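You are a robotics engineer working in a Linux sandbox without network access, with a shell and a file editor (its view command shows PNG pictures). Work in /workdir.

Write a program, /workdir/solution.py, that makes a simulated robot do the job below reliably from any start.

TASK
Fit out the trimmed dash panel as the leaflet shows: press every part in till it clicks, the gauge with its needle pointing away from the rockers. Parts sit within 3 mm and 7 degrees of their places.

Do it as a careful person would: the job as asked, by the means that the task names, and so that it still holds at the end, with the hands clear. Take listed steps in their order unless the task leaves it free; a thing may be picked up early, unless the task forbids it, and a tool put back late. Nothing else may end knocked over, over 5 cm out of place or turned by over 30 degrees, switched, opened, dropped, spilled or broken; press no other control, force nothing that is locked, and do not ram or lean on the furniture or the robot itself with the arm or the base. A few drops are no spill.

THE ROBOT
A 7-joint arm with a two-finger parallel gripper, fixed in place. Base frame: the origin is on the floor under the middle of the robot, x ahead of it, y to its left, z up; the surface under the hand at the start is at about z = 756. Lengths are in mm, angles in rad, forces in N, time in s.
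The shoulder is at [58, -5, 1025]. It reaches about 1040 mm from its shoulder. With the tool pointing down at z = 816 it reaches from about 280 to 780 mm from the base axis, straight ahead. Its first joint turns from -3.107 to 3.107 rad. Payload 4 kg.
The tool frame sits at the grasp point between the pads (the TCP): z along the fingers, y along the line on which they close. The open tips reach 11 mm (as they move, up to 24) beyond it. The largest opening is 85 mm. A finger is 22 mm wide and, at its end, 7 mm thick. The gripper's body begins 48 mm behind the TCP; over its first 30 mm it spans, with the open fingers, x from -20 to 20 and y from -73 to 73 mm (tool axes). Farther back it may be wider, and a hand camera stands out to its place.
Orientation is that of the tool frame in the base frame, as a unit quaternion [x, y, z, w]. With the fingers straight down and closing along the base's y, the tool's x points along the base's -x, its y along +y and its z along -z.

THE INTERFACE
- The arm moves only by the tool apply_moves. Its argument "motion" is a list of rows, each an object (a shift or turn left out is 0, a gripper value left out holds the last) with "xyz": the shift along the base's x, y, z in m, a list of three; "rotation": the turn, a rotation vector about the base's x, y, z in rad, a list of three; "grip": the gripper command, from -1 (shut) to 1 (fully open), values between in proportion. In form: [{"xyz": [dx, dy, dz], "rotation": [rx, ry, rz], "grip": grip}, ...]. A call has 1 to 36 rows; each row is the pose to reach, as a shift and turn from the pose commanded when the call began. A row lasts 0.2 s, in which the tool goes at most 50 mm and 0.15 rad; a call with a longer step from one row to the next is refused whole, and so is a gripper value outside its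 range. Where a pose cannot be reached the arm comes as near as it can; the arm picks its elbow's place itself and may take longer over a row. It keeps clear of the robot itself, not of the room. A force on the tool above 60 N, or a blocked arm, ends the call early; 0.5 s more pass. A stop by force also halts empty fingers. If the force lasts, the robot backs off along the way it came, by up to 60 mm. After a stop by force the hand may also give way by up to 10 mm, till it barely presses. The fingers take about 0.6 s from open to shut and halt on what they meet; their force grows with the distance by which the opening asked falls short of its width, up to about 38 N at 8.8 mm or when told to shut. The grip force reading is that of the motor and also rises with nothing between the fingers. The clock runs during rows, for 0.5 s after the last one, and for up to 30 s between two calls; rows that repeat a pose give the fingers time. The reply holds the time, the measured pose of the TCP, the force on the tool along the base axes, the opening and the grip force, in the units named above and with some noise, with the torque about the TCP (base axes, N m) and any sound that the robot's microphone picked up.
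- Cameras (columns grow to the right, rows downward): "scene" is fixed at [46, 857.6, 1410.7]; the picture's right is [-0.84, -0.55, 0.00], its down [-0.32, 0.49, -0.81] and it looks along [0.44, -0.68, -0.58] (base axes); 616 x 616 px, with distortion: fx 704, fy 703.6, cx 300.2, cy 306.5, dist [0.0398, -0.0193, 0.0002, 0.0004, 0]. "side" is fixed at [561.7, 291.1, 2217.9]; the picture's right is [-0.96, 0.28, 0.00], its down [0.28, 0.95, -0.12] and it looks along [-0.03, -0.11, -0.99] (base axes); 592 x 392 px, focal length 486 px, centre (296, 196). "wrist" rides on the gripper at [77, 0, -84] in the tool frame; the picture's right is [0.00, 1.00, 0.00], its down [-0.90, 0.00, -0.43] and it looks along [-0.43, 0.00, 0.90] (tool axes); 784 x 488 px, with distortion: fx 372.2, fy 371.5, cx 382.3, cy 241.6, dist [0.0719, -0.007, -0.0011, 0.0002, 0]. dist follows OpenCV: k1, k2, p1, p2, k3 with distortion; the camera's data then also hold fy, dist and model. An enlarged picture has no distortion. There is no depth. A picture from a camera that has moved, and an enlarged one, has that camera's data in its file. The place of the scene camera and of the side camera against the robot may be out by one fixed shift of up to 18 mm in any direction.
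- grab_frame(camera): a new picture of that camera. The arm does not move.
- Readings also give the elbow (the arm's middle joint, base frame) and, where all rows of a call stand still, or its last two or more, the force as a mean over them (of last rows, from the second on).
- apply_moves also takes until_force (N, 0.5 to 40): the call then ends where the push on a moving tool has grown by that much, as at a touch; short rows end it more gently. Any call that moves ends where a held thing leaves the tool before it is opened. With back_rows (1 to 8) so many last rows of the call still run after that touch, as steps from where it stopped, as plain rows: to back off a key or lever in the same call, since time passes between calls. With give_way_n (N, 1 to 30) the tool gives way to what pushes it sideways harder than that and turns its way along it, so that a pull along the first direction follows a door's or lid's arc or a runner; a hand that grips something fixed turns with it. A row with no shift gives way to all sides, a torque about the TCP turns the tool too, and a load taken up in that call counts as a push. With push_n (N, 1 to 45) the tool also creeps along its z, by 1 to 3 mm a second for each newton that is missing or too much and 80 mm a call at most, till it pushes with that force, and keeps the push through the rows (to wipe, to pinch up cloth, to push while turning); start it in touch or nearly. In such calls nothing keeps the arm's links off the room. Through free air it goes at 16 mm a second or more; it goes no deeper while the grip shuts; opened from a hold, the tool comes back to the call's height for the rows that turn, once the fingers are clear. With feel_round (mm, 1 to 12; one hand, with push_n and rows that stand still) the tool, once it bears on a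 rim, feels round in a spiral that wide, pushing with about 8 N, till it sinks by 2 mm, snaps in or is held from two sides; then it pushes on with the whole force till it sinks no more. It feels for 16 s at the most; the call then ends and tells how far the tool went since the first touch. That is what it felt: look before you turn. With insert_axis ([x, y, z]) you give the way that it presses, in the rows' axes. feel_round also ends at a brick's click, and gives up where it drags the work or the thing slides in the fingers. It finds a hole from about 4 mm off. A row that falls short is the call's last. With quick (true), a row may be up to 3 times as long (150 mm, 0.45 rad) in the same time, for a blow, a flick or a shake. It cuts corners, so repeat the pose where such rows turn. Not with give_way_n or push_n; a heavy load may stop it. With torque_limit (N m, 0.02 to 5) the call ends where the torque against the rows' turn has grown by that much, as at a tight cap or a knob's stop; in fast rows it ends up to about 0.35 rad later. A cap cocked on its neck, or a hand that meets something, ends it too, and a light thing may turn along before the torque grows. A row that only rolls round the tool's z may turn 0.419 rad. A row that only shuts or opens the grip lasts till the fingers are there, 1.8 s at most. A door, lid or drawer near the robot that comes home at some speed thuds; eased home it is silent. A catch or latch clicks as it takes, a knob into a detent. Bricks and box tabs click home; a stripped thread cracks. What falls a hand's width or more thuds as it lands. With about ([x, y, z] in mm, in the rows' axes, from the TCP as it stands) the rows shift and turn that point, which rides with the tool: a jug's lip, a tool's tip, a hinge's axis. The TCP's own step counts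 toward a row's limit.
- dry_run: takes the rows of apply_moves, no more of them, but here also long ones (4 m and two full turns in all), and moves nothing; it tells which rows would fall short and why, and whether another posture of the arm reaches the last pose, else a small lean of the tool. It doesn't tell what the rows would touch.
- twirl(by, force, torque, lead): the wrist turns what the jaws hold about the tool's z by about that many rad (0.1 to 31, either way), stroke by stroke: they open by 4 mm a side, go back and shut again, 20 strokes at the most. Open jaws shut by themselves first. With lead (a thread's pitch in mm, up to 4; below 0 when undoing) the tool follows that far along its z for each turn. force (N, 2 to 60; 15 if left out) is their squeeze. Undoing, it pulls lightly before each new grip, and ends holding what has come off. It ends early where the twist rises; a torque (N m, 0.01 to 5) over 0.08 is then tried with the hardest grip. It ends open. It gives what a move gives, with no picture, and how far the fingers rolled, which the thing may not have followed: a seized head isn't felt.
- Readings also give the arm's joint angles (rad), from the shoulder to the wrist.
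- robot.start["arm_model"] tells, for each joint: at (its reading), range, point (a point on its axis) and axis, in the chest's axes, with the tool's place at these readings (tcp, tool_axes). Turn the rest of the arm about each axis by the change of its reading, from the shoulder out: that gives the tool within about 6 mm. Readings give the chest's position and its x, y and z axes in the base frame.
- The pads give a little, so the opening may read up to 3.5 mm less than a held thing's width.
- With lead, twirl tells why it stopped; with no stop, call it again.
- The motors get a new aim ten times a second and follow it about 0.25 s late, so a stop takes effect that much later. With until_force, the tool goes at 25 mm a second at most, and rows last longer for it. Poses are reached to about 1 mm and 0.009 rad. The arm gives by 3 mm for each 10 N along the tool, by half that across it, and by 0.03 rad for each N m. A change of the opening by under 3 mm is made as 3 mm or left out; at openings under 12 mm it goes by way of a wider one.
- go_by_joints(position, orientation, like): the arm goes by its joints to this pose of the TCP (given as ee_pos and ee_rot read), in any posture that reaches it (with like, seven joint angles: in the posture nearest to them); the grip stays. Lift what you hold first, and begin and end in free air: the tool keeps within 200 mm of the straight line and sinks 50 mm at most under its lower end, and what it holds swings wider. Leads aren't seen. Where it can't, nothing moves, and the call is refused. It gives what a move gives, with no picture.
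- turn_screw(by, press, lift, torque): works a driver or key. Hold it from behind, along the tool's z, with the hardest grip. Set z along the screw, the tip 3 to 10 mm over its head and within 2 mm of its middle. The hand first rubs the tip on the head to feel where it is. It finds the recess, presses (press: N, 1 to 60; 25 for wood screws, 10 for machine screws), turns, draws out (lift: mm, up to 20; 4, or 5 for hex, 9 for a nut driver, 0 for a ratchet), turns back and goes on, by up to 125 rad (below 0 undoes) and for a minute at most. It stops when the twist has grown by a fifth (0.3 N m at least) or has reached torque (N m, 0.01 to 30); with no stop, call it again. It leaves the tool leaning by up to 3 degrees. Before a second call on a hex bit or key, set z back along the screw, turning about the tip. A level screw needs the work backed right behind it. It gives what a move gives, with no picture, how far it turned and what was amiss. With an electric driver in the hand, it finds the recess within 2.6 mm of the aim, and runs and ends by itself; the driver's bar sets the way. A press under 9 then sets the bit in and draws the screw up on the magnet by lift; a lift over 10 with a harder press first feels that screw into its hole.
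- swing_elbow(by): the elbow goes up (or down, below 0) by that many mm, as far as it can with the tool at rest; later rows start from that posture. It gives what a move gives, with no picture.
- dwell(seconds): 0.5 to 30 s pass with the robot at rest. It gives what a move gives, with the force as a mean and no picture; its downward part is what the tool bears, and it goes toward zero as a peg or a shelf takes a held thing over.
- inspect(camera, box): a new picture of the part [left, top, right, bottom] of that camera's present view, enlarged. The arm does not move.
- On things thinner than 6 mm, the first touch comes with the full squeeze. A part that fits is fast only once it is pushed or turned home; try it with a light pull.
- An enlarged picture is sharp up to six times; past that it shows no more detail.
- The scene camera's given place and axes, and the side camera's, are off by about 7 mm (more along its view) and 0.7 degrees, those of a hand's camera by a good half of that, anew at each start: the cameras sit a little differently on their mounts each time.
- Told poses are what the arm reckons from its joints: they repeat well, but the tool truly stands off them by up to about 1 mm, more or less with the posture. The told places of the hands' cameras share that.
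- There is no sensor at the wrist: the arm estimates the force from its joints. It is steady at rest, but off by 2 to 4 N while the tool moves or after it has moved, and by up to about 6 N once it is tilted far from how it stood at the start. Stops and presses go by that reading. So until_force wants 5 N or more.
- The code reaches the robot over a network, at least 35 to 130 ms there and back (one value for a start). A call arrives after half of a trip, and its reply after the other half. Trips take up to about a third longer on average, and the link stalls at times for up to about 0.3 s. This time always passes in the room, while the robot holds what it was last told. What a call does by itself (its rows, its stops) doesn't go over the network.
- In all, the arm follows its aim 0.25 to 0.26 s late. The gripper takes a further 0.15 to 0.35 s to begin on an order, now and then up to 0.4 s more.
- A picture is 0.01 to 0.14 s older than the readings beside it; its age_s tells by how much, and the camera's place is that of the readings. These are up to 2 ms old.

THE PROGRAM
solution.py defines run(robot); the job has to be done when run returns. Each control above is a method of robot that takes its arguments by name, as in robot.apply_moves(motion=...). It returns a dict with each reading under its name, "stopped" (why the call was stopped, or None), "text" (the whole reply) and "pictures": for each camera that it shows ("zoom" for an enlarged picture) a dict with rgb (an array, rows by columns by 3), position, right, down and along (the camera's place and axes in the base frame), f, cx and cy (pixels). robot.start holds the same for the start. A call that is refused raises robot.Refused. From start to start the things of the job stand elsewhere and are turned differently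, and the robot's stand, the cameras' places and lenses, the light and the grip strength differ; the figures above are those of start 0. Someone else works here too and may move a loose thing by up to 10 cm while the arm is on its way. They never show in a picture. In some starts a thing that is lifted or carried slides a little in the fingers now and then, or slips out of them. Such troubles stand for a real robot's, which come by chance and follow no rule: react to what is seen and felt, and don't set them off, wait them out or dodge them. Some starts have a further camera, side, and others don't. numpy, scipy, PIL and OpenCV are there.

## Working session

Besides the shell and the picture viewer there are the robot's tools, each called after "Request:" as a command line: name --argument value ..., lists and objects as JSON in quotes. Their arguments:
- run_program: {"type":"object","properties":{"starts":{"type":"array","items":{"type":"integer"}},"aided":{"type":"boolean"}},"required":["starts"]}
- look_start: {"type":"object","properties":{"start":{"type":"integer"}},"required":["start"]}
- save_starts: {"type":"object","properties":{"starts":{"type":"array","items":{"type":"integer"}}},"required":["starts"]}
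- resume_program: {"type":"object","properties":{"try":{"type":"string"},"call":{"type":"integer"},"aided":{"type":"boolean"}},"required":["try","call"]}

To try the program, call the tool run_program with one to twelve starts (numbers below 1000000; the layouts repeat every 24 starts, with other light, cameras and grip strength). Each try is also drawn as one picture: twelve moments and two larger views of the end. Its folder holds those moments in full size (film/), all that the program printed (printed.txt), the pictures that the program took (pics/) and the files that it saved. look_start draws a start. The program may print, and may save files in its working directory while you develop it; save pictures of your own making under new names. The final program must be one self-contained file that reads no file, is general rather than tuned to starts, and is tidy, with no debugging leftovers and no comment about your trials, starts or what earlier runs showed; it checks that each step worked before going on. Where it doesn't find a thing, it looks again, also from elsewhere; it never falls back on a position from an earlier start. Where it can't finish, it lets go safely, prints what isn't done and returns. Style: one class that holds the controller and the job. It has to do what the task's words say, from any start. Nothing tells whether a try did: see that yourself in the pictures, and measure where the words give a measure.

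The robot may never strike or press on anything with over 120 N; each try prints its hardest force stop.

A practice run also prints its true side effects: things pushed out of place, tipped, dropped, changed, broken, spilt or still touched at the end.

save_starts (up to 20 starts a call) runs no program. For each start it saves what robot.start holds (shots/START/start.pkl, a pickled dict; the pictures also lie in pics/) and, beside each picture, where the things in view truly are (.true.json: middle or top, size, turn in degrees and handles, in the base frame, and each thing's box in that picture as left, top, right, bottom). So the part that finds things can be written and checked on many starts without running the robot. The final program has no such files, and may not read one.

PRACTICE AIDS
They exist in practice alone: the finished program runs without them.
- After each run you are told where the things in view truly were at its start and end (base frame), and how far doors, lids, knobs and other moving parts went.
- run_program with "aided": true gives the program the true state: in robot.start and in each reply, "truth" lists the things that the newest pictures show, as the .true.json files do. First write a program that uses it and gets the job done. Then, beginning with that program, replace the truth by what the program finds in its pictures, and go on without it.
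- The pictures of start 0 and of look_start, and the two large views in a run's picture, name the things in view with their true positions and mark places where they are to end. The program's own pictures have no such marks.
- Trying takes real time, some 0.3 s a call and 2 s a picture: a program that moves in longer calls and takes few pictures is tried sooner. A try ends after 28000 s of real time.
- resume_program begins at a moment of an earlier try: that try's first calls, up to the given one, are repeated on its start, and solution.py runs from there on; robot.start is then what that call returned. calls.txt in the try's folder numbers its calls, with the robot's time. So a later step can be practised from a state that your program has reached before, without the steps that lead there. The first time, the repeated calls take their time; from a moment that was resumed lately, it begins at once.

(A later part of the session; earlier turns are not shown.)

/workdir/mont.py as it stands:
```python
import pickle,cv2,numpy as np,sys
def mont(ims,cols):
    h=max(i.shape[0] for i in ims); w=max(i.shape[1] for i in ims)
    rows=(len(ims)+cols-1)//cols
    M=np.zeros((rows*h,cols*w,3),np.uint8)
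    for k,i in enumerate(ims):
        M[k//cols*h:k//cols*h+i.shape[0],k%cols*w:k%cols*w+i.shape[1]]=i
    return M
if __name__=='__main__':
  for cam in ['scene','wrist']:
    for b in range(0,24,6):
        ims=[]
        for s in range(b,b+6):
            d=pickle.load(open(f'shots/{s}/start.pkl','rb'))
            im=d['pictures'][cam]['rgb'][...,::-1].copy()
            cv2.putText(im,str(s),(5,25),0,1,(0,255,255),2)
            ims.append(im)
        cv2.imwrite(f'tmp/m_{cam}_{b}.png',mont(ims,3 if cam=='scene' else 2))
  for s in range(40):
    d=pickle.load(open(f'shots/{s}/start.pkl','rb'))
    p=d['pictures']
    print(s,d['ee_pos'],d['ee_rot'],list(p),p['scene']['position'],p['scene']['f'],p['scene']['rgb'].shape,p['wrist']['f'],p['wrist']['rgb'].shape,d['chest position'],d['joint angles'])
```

View /workdir/tmp/m_scene_0.png

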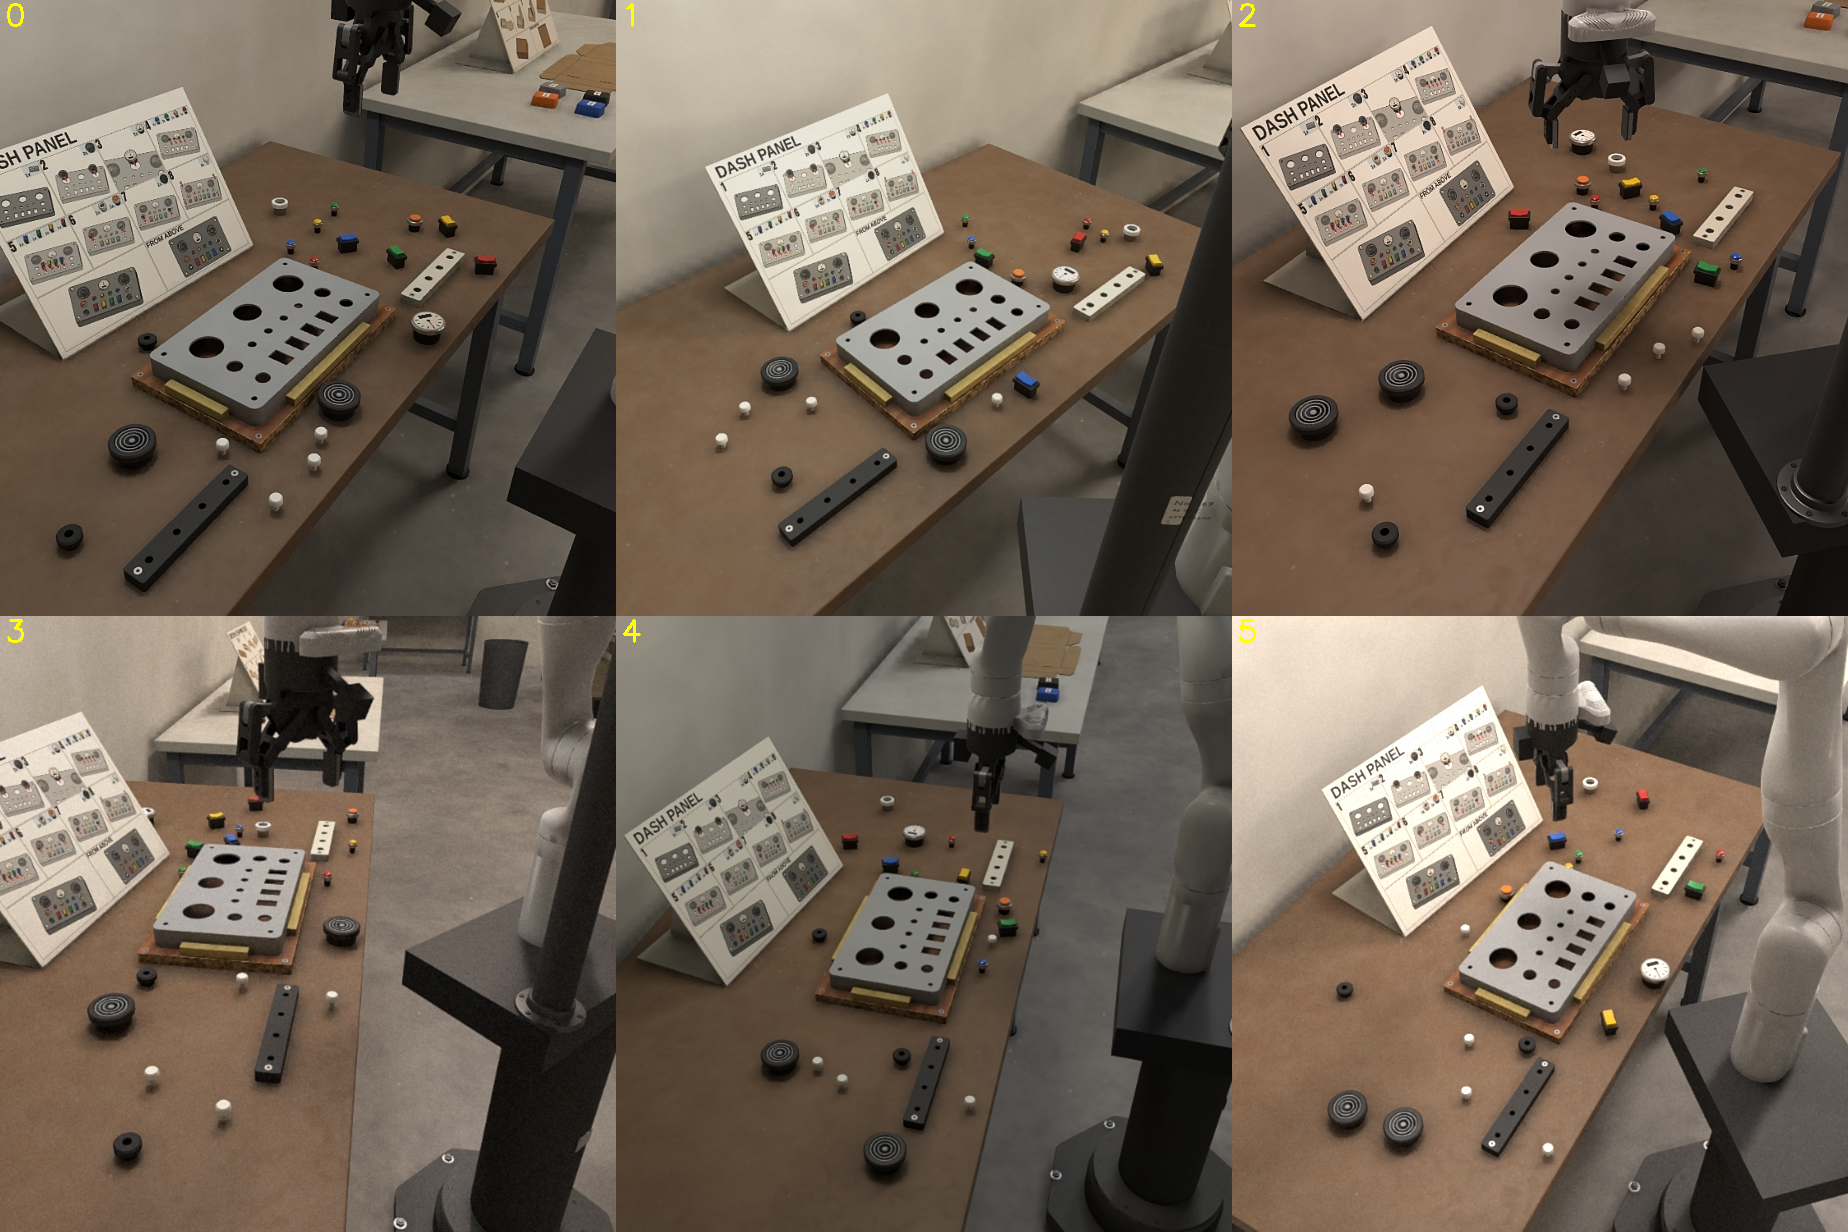

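View /workdir/tmp/m_scene_6.png

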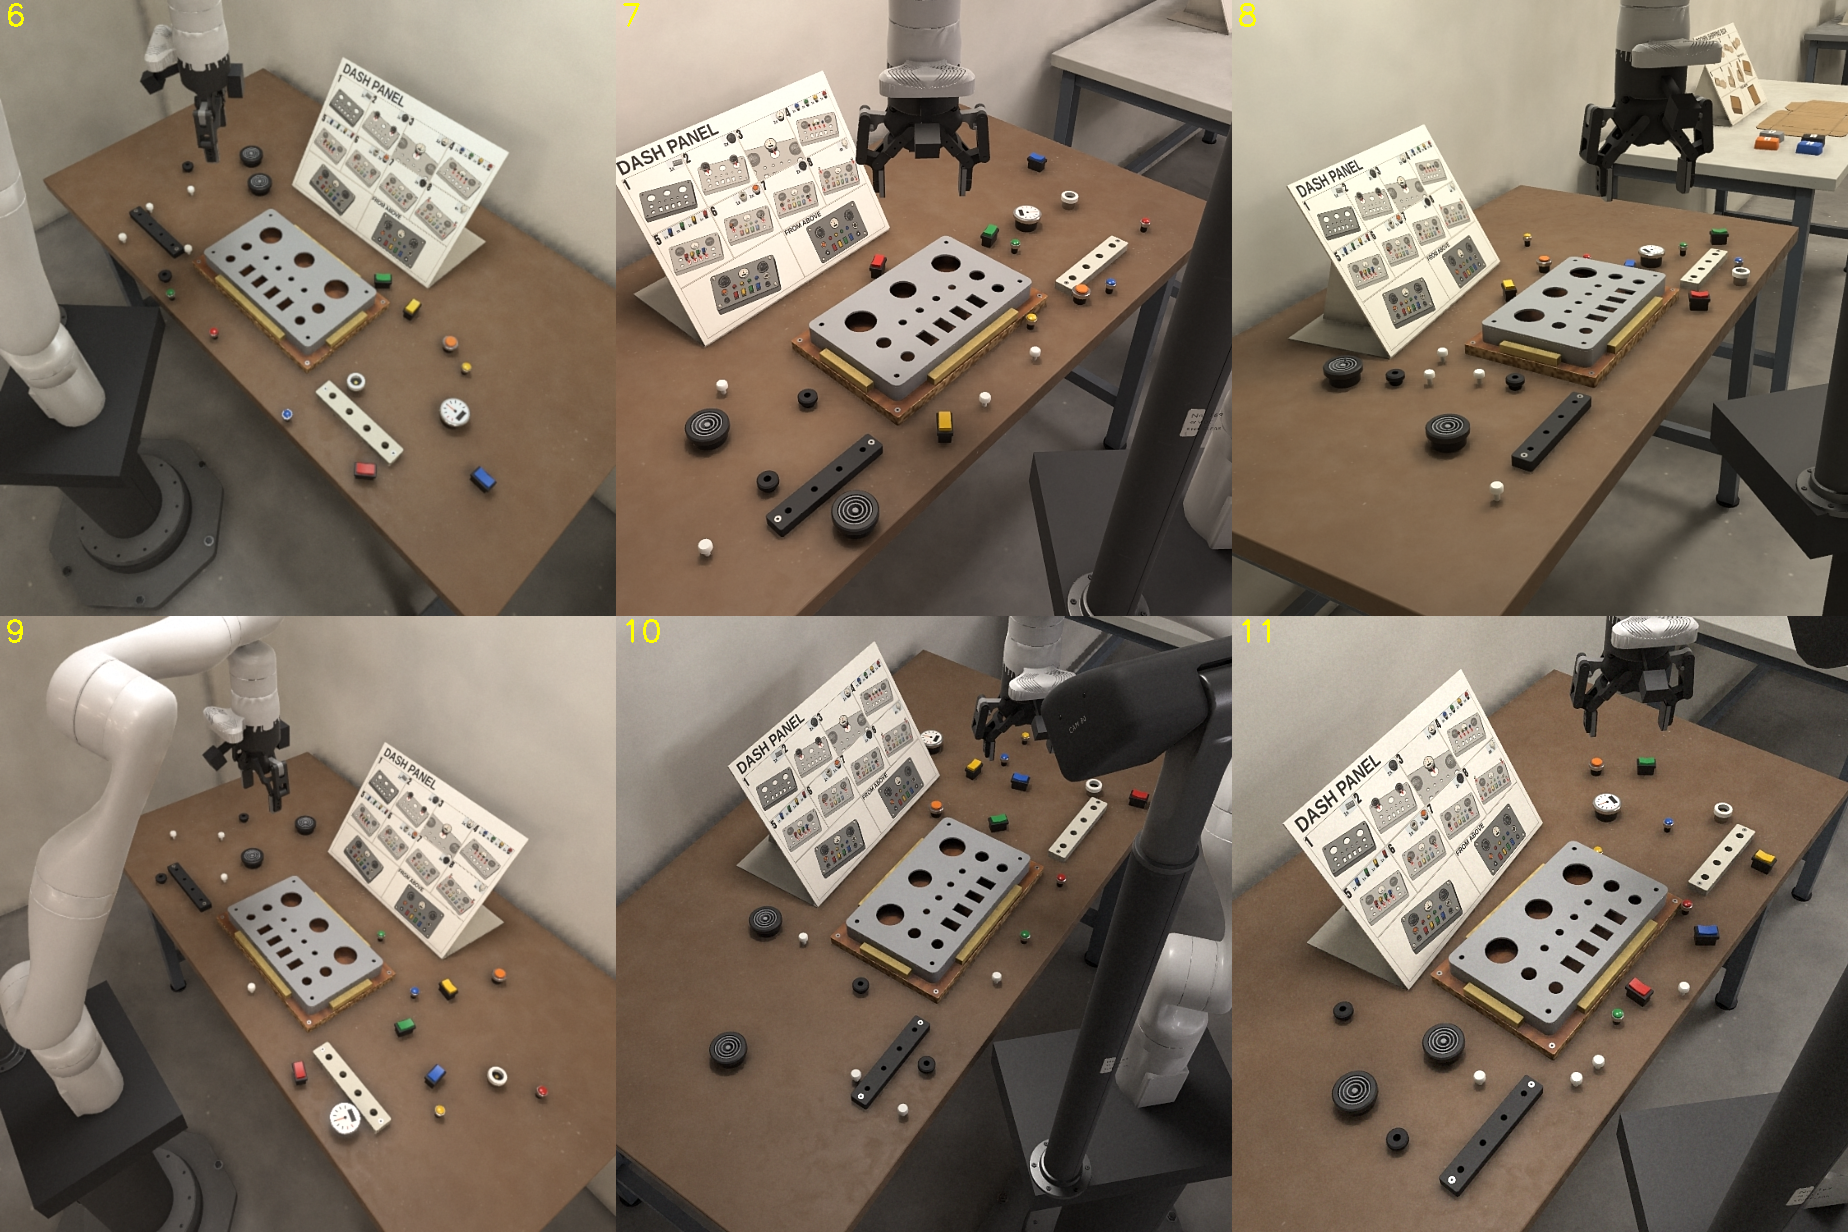

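View /workdir/tmp/m_wrist_0.png

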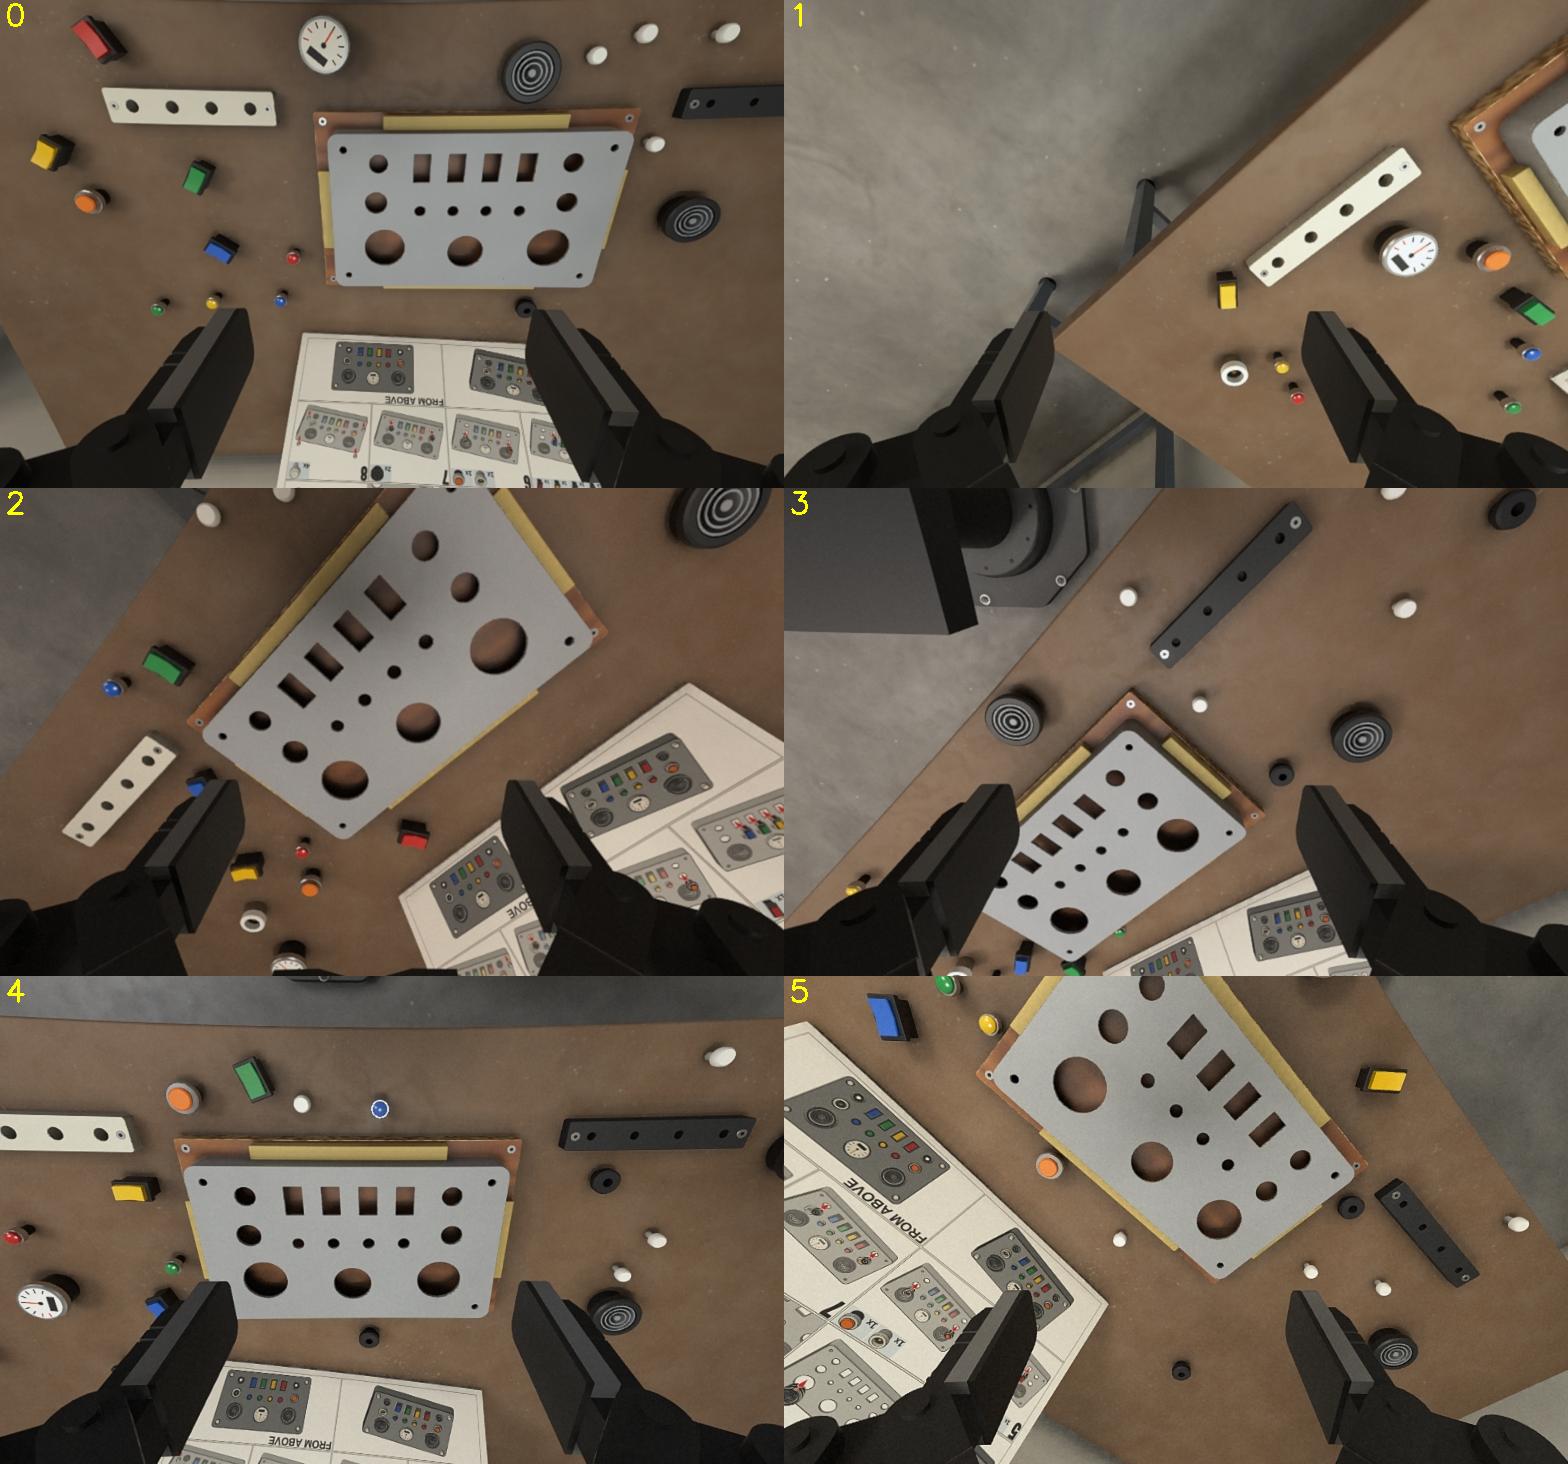

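```bash
cd /workdir; cat > solution.py <<'E'
import numpy as np, json
def run(robot):
    s=robot.start
    print(json.dumps(s.get('truth'),indent=0)[:6000])
    print([a for a in dir(robot) if not a.startswith('_')])
    r=robot.inspect(camera='scene',box=[0,80,270,370])
    print(r['text']); print({k:{a:(b.shape if a=='rgb' else b) for a,b in p.items()} for k,p in r['pictures'].items()})
    r=robot.inspect(camera='scene',box=[0,130,130,260])
    r=robot.inspect(camera='scene',box=[90,90,220,220])
    r=robot.inspect(camera='scene',box=[130,170,260,300])
    r=robot.inspect(camera='scene',box=[20,210,160,350])
    r=robot.inspect(camera='wrist',box=[300,90,660,310])
    print(r['text']); print({k:{a:(b.shape if a=='rgb' else b) for a,b in p.items()} for k,p in r['pictures'].items()})
    r=robot.inspect(camera='wrist',box=[0,0,784,488])
    print(r['text']); print({k:{a:(b.shape if a=='rgb' else b) for a,b in p.items()} for k,p in r['pictures'].items()})
    r=robot.inspect(camera='wrist',box=[310,330,440,410])
    print(r['text']); print({k:{a:(b.shape if a=='rgb' else b) for a,b in p.items()} for k,p in r['pictures'].items()})
    r=robot.apply_moves(motion=[{'xyz':[0.02,0,0]}])
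    print(r['text']); print(list(r), list(r['pictures']))
    r=robot.dry_run(motion=[{'xyz':[0.6,0,-0.3]}])
    print(r)
E
```

```text
(no output)
```

Request:
run_program --starts '[0]' --aided true

```text
start 0: the program ran to its end; ended at 2 s after 10 calls; force stops 0; side effects: none; picture: runs/004_start0/film.png
truly, at the start (base frame, mm): round air vent middle [395.0, 253.0, 754.0], turned -174.0 degrees; round air vent middle [560.0, 469.0, 754.0], turned -127.0 degrees; round gauge middle [369.0, 41.0, 755.0], turned 52.0 degrees; orange horn button middle [539.0, -251.0, 754.0], turned 11.0 degrees; white accessory port middle [789.0, -157.0, 753.0], turned -13.0 degrees; cable grommet middle [700.0, 303.0, 749.0], turned -2.0 degrees; cable grommet middle [523.0, 600.0, 749.0], turned 111.0 degrees; white push clip middle [366.0, 436.0, 751.0], turned 125.0 degrees; white push clip middle [471.0, 404.0, 751.0], turned -35.0 degrees; white push clip middle [381.0, 319.0, 751.0], turned -66.0 degrees; white push clip middle [363.0, 361.0, 751.0], turned 171.0 degrees; red pilot lens middle [615.0, -19.0, 753.0], turned -42.0 degrees; red rocker middle [370.0, -184.0, 755.0], turned 119.0 degrees; yellow pilot lens middle [686.0, -137.0, 753.0], turned 132.0 degrees; yellow rocker middle [481.0, -273.0, 755.0], turned 54.0 degrees; green pilot lens middle [696.0, -212.0, 753.0], turned 43.0 degrees
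truly, at the end (base frame, mm): round air vent middle [395.0, 253.0, 754.0], turned -174.0 degrees; round air vent middle [560.0, 469.0, 754.0], turned -127.0 degrees; round gauge middle [369.0, 41.0, 755.0], turned 52.0 degrees; orange horn button middle [539.0, -251.0, 754.0], turned 11.0 degrees; white accessory port middle [789.0, -157.0, 753.0], turned -13.0 degrees; cable grommet middle [700.0, 303.0, 749.0], turned -2.0 degrees; cable grommet middle [523.0, 600.0, 749.0], turned 111.0 degrees; white push clip middle [366.0, 436.0, 751.0], turned 125.0 degrees; white push clip middle [471.0, 404.0, 751.0], turned -35.0 degrees; white push clip middle [381.0, 319.0, 751.0], turned -66.0 degrees; white push clip middle [363.0, 361.0, 751.0], turned 171.0 degrees; red pilot lens middle [615.0, -19.0, 753.0], turned -42.0 degrees; red rocker middle [370.0, -184.0, 755.0], turned 119.0 degrees; yellow pilot lens middle [686.0, -137.0, 753.0], turned 132.0 degrees; yellow rocker middle [481.0, -273.0, 755.0], turned 54.0 degrees; green pilot lens middle [696.0, -212.0, 753.0], turned 43.0 degrees
uld fall short': 'row 1 (row 1: joint 4 at its end (1 is at the shoulder); short by 378.0 mm and 0.0 rad; no clear posture reaches the last pose from here)', 'truth': [{'name': 'round air vent', 'centre': [395.0, 253.0, 754.0], 'size': [58.0, 58.0, 28.0], 'yaw': -174.0, 'tilt': 0, 'foot_top_z': [740.0, 768.0]}, {'name': 'round air vent', 'centre': [560.0, 469.0, 754.0], 'size': [58.0, 58.0, 28.0], 'yaw': -127.0, 'tilt': 0, 'foot_top_z': [740.0, 768.0]}, {'name': 'round gauge', 'centre': [369.0, 41.0, 755.0], 'size': [52.0, 52.0, 31.0], 'yaw': 52.0, 'tilt': 0, 'foot_top_z': [740.0, 771.0]}, {'name': 'orange horn button', 'centre': [539.0, -251.0, 754.0], 'size': [30.0, 30.0,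 29.0], 'yaw': 11.0, 'tilt': 0, 'foot_top_z': [740.0, 769.0]}, {'name': 'white accessory port', 'centre': [789.0, -157.0, 753.0], 'size': [32.0, 32.0, 27.0], 'yaw': -13.0, 'tilt': 0, 'foot_top_z': [740.0, 767.0]}, {'name': 'cable grommet', 'centre': [700.0, 303.0, 749.0], 'size': [28.0, 28.0, 18.0], 'yaw': -2.0, 'tilt': 0, 'foot_top_z': [740.0, 758.0]}, {'name': 'cable grommet', 'centre': [523.0, 600.0, 749.0], 'size': [28.0, 28.0, 18.0], 'yaw': 111.0, 'tilt': 0, 'foot_top_z': [740.0, 758.0]}, {'name': 'white push clip', 'centre': [366.0, 436.0, 751.0], 'size': [16.0, 16.0, 22.0], 'yaw': 125.0, 'tilt': 0, 'foot_top_z': [740.0, 762.0]}, {'name': 'white push clip', 'centre': [471.0, 404.0, 751.0], 'size': [16.0, 16.0, 22.0], 'yaw': -35.0, 'tilt': 0, 'foot_top_z': [740.0, 762.0]}, {'name': 'white push clip', 'centre': [381.0, 319.0, 751.0], 'size': [16.0, 16.0, 22.0], 'yaw': -66.0, 'tilt': 0, 'foot_top_z': [740.0, 762.0]}, {'name': 'white push clip', 'centre': [363.0, 361.0, 751.0], 'size': [16.0, 16.0, 22.0], 'yaw': 171.0, 'tilt': 0, 'foot_top_z': [740.0, 762.0]}, {'name': 'red pilot lens', 'centre': [615.0, -19.0, 753.0], 'size': [18.0, 18.0, 27.0], 'yaw': -42.0, 'tilt': 0, 'foot_top_z': [740.0, 766.0]}, {'name': 'red rocker', 'centre': [370.0, -184.0, 755.0], 'size': [22.0, 36.0, 30.0], 'yaw': 119.0, 'tilt': 0, 'foot_top_z': [740.0, 770.0]}, {'name': 'yellow pilot lens', 'centre': [686.0, -137.0, 753.0], 'size': [18.0, 18.0, 27.0], 'yaw': 132.0, 'tilt': 0, 'foot_top_z': [740.0, 766.0]}, {'name': 'yellow rocker', 'centre': [481.0, -273.0, 755.0], 'size': [22.0, 36.0, 30.0], 'yaw': 54.0, 'tilt': 0, 'foot_top_z': [740.0, 770.0]}, {'name': 'green pilot lens', 'centre': [696.0, -212.0, 753.0], 'size': [18.0, 18.0, 27.0], 'yaw': 43.0, 'tilt': 0, 'foot_top_z': [740.0, 766.0]}],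 'pictures': {}}
```

```bash
cd /workdir/runs/004_start0; ls . pics; cat calls.txt; tr -d '\n' < printed.txt | head -c 9000 | tail -c 6000
```

```text
.:
calls.txt
film
film.png
pics
printed.txt
solution.py

pics:
000_scene.json
000_scene.png
000_side.json
000_side.png
000_wrist.json
000_wrist.png
001_zoom.json
001_zoom.png
002_zoom.json
002_zoom.png
003_zoom.json
003_zoom.png
004_zoom.json
004_zoom.png
005_zoom.json
005_zoom.png
006_zoom.json
006_zoom.png
007_zoom.json
007_zoom.png
008_zoom.json
008_zoom.png
1 0.1 s inspect
2 0.2 s inspect
3 0.3 s inspect
4 0.3 s inspect
5 0.4 s inspect
6 0.5 s inspect
7 0.6 s inspect
8 0.7 s inspect
9 1.5 s apply_moves
10 1.5 s dry_run
-2.0,"tilt": 0,"foot_top_z": [740.0,758.0]},{"name": "cable grommet","centre": [523.0,600.0,749.0],"size": [28.0,28.0,18.0],"yaw": 111.0,"tilt": 0,"foot_top_z": [740.0,758.0]},{"name": "white push clip","centre": [366.0,436.0,751.0],"size": [16.0,16.0,22.0],"yaw": 125.0,"tilt": 0,"foot_top_z": [740.0,762.0]},{"name": "white push clip","centre": [471.0,404.0,751.0],"size": [16.0,16.0,22.0],"yaw": -35.0,"tilt": 0,"foot_top_z": [740.0,762.0]},{"name": "white push clip","centre": [381.0,319.0,751.0],"size": [16.0,16.0,22.0],"yaw": -66.0,"tilt": 0,"foot_top_z": [740.0,762.0]},{"name": "white push clip","centre": [363.0,361.0,751.0],"size": [16.0,16.0,22.0],"yaw": 171.0,"tilt": 0,"foot_top_z": [740.0,762.0]},{"name": "red pilot lens","centre": [615.0,-19.0,753.0],"size": [18.0,18.0,27.0],"yaw": -42.0,"tilt": 0,"foot_top_z": [740.0,766.0]},{"name": "red rocker","centre": [370.0,-184.0,755.0],"size": [22.0,36.0,30.0],"yaw": 119.0,"tilt": 0,"foot_top_z": [740.0,770.0]},{"name": "yellow pilot lens","centre": [686.0,-137.0,753.0],"size": [18.0,18.0,27.0],"yaw": 132.0,"tilt": 0,"foot_top_z": [740.0,766.0]},{"name":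 "yellow rocker","centre": [481.0,-273.0,755.0],"size": [22.0,36.0,30.0],"yaw": 54.0,"tilt": 0,"foot_top_z": [740.0,770.0]},{"name": "green pilot lens","centre": [696.0,-212.0,753.0],"size": [18.0,18.0,27.0],"yaw": 43.0,"tilt": 0,"foot_top_z": [740.0,766.0]}]['Refused', 'start']2.13 times; it has an f, cx and cy of its own{'zoom': {'position': array([  46. ,  857.6, 1410.7]), 'right': array([-0.8381, -0.5456,  0.    ]), 'down': array([-0.319 ,  0.4901, -0.8112]), 'along': array([ 0.4425, -0.6798, -0.5848]), 'f': 1499.2, 'cx': 657.6, 'cy': 480.7, 'age_s': 0.07, 'rgb': (616, 616, 3)}}2.24 times; it has an f, cx and cy of its own{'zoom': {'position': array([ 381.1,  103.9, 1199.8]), 'right': array([2.1e-03, 1.0e+00, 3.0e-04]), 'down': array([ 0.9025, -0.0021,  0.4306]), 'along': array([ 4.306e-01, -6.000e-04, -9.025e-01]), 'f': 834.2, 'cx': 183.6, 'cy': 335.2, 'age_s': 0.023, 'rgb': (488, 784, 3)}}1.03 times; it has an f, cx and cy of its own{'zoom': {'position': array([ 381.1,  103.9, 1199.8]), 'right': array([2.1e-03, 1.0e+00, 3.0e-04]), 'down': array([ 0.9025, -0.0021,  0.4306]), 'along': array([ 4.306e-01, -5.000e-04, -9.025e-01]), 'f': 382.3, 'cx': 384.7, 'cy': 241.3, 'age_s': 0.036, 'rgb': (488, 784, 3)}}6.07 times; it has an f, cx and cy of its own{'zoom': {'position': array([ 381.1,  103.9, 1199.8]), 'right': array([2.1e-03, 1.0e+00, 3.0e-04]), 'down': array([ 0.9025, -0.0021,  0.4306]), 'along': array([ 4.306e-01, -5.000e-04, -9.025e-01]), 'f': 2257.5, 'cx': 435.6, 'cy': -528.3, 'age_s': 0.027, 'rgb': (488, 784, 3)}}t: 1.5ee_pos: [476.8, 103.4, 1114.2]ee_rot: [0.0, 1.0, 0.001, -0.001]contact_force: [0.8, 0.4, 0.0]ft_torque: [-0.21, 0.13, -0.05]gripper_width: 85.3grip_force: 0.2joint angles: [-0.356, 0.415, -0.955, 1.288, 0.333, 1.602, 2.595]elbow: [211.9, -65.0, 1412.0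]joints allow a turn about the tool's z of: [5.934, -1.047]chest position: [-0.0, 0.1, 1024.9]chest axes: [[1.0, 0.0, 0.0], [0.0, 1.0, 0.0], [0.0, 0.0, 1.0]]['stopped', 'text', 't', 'ee_pos', 'ee_rot', 'contact_force', 'ft_torque', 'gripper_width', 'grip_force', 'joint angles', 'elbow', "joints allow a turn about the tool's z of", 'chest position', 'chest axes', 'truth', 'pictures'] []{'stopped': None, 'text': 'would fall short: row 1 (row 1: joint 4 at its end (1 is at the shoulder); short by 378.0 mm and 0.0 rad; no clear posture reaches the last pose from here)', 'would fall short': 'row 1 (row 1: joint 4 at its end (1 is at the shoulder); short by 378.0 mm and 0.0 rad; no clear posture reaches the last pose from here)', 'truth': [{'name': 'round air vent', 'centre': [395.0, 253.0, 754.0], 'size': [58.0, 58.0, 28.0], 'yaw': -174.0, 'tilt': 0, 'foot_top_z': [740.0, 768.0]}, {'name': 'round air vent', 'centre': [560.0, 469.0, 754.0], 'size': [58.0, 58.0, 28.0], 'yaw': -127.0, 'tilt': 0, 'foot_top_z': [740.0, 768.0]}, {'name': 'round gauge', 'centre': [369.0, 41.0, 755.0], 'size': [52.0, 52.0, 31.0], 'yaw': 52.0, 'tilt': 0, 'foot_top_z': [740.0, 771.0]}, {'name': 'orange horn button', 'centre': [539.0, -251.0, 754.0], 'size': [30.0, 30.0, 29.0], 'yaw': 11.0, 'tilt': 0, 'foot_top_z': [740.0, 769.0]}, {'name': 'white accessory port', 'centre': [789.0, -157.0, 753.0], 'size': [32.0, 32.0, 27.0], 'yaw': -13.0, 'tilt': 0, 'foot_top_z': [740.0, 767.0]}, {'name': 'cable grommet', 'centre': [700.0, 303.0, 749.0], 'size': [28.0, 28.0, 18.0], 'yaw': -2.0, 'tilt': 0, 'foot_top_z': [740.0, 758.0]}, {'name': 'cable grommet', 'centre': [523.0, 600.0, 749.0], 'size': [28.0, 28.0, 18.0], 'yaw': 111.0, 'tilt': 0, 'foot_top_z': [740.0, 758.0]}, {'name': 'white push clip', 'centre': [366.0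, 436.0, 751.0], 'size': [16.0, 16.0, 22.0], 'yaw': 125.0, 'tilt': 0, 'foot_top_z': [740.0, 762.0]}, {'name': 'white push clip', 'centre': [471.0, 404.0, 751.0], 'size': [16.0, 16.0, 22.0], 'yaw': -35.0, 'tilt': 0, 'foot_top_z': [740.0, 762.0]}, {'name': 'white push clip', 'centre': [381.0, 319.0, 751.0], 'size': [16.0, 16.0, 22.0], 'yaw': -66.0, 'tilt': 0, 'foot_top_z': [740.0, 762.0]}, {'name': 'white push clip', 'centre': [363.0, 361.0, 751.0], 'size': [16.0, 16.0, 22.0], 'yaw': 171.0, 'tilt': 0, 'foot_top_z': [740.0, 762.0]}, {'name': 'red pilot lens', 'centre': [615.0, -19.0, 753.0], 'size': [18.0, 18.0, 27.0], 'yaw': -42.0, 'tilt': 0, 'foot_top_z': [740.0, 766.0]}, {'name': 'red rocker', 'centre': [370.0, -184.0, 755.0], 'size': [22.0, 36.0, 30.0], 'yaw': 119.0, 'tilt': 0, 'foot_top_z': [740.0, 770.0]}, {'name': 'yellow pilot lens', 'centre': [686.0, -137.0, 753.0], 'size': [18.0, 18.0, 27.0], 'yaw': 132.0, 'tilt': 0, 'foot_top_z': [740.0, 766.0]}, {'name': 'yellow rocker', 'centre': [481.0, -273.0, 755.0], 'size': [22.0, 36.0, 30.0], 'yaw': 54.0, 'tilt': 0, 'foot_top_z': [740.0, 770.0]}, {'name': 'green pilot lens', 'centre': [696.0, -212.0, 753.0], 'size': [18.0, 18.0, 27.0], 'yaw': 43.0, 'tilt': 0, 'foot_top_z': [740.0, 766.0]}], 'pictures': {}}
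```

```bash
cd /workdir; python3 -c "
import cv2
from mont import mont
cv2.imwrite('tmp/a.png',mont([cv2.imread(f'runs/004_start0/pics/00{i}_zoom.png') for i in range(1,9)],3))"
```

```text
(no output)
```

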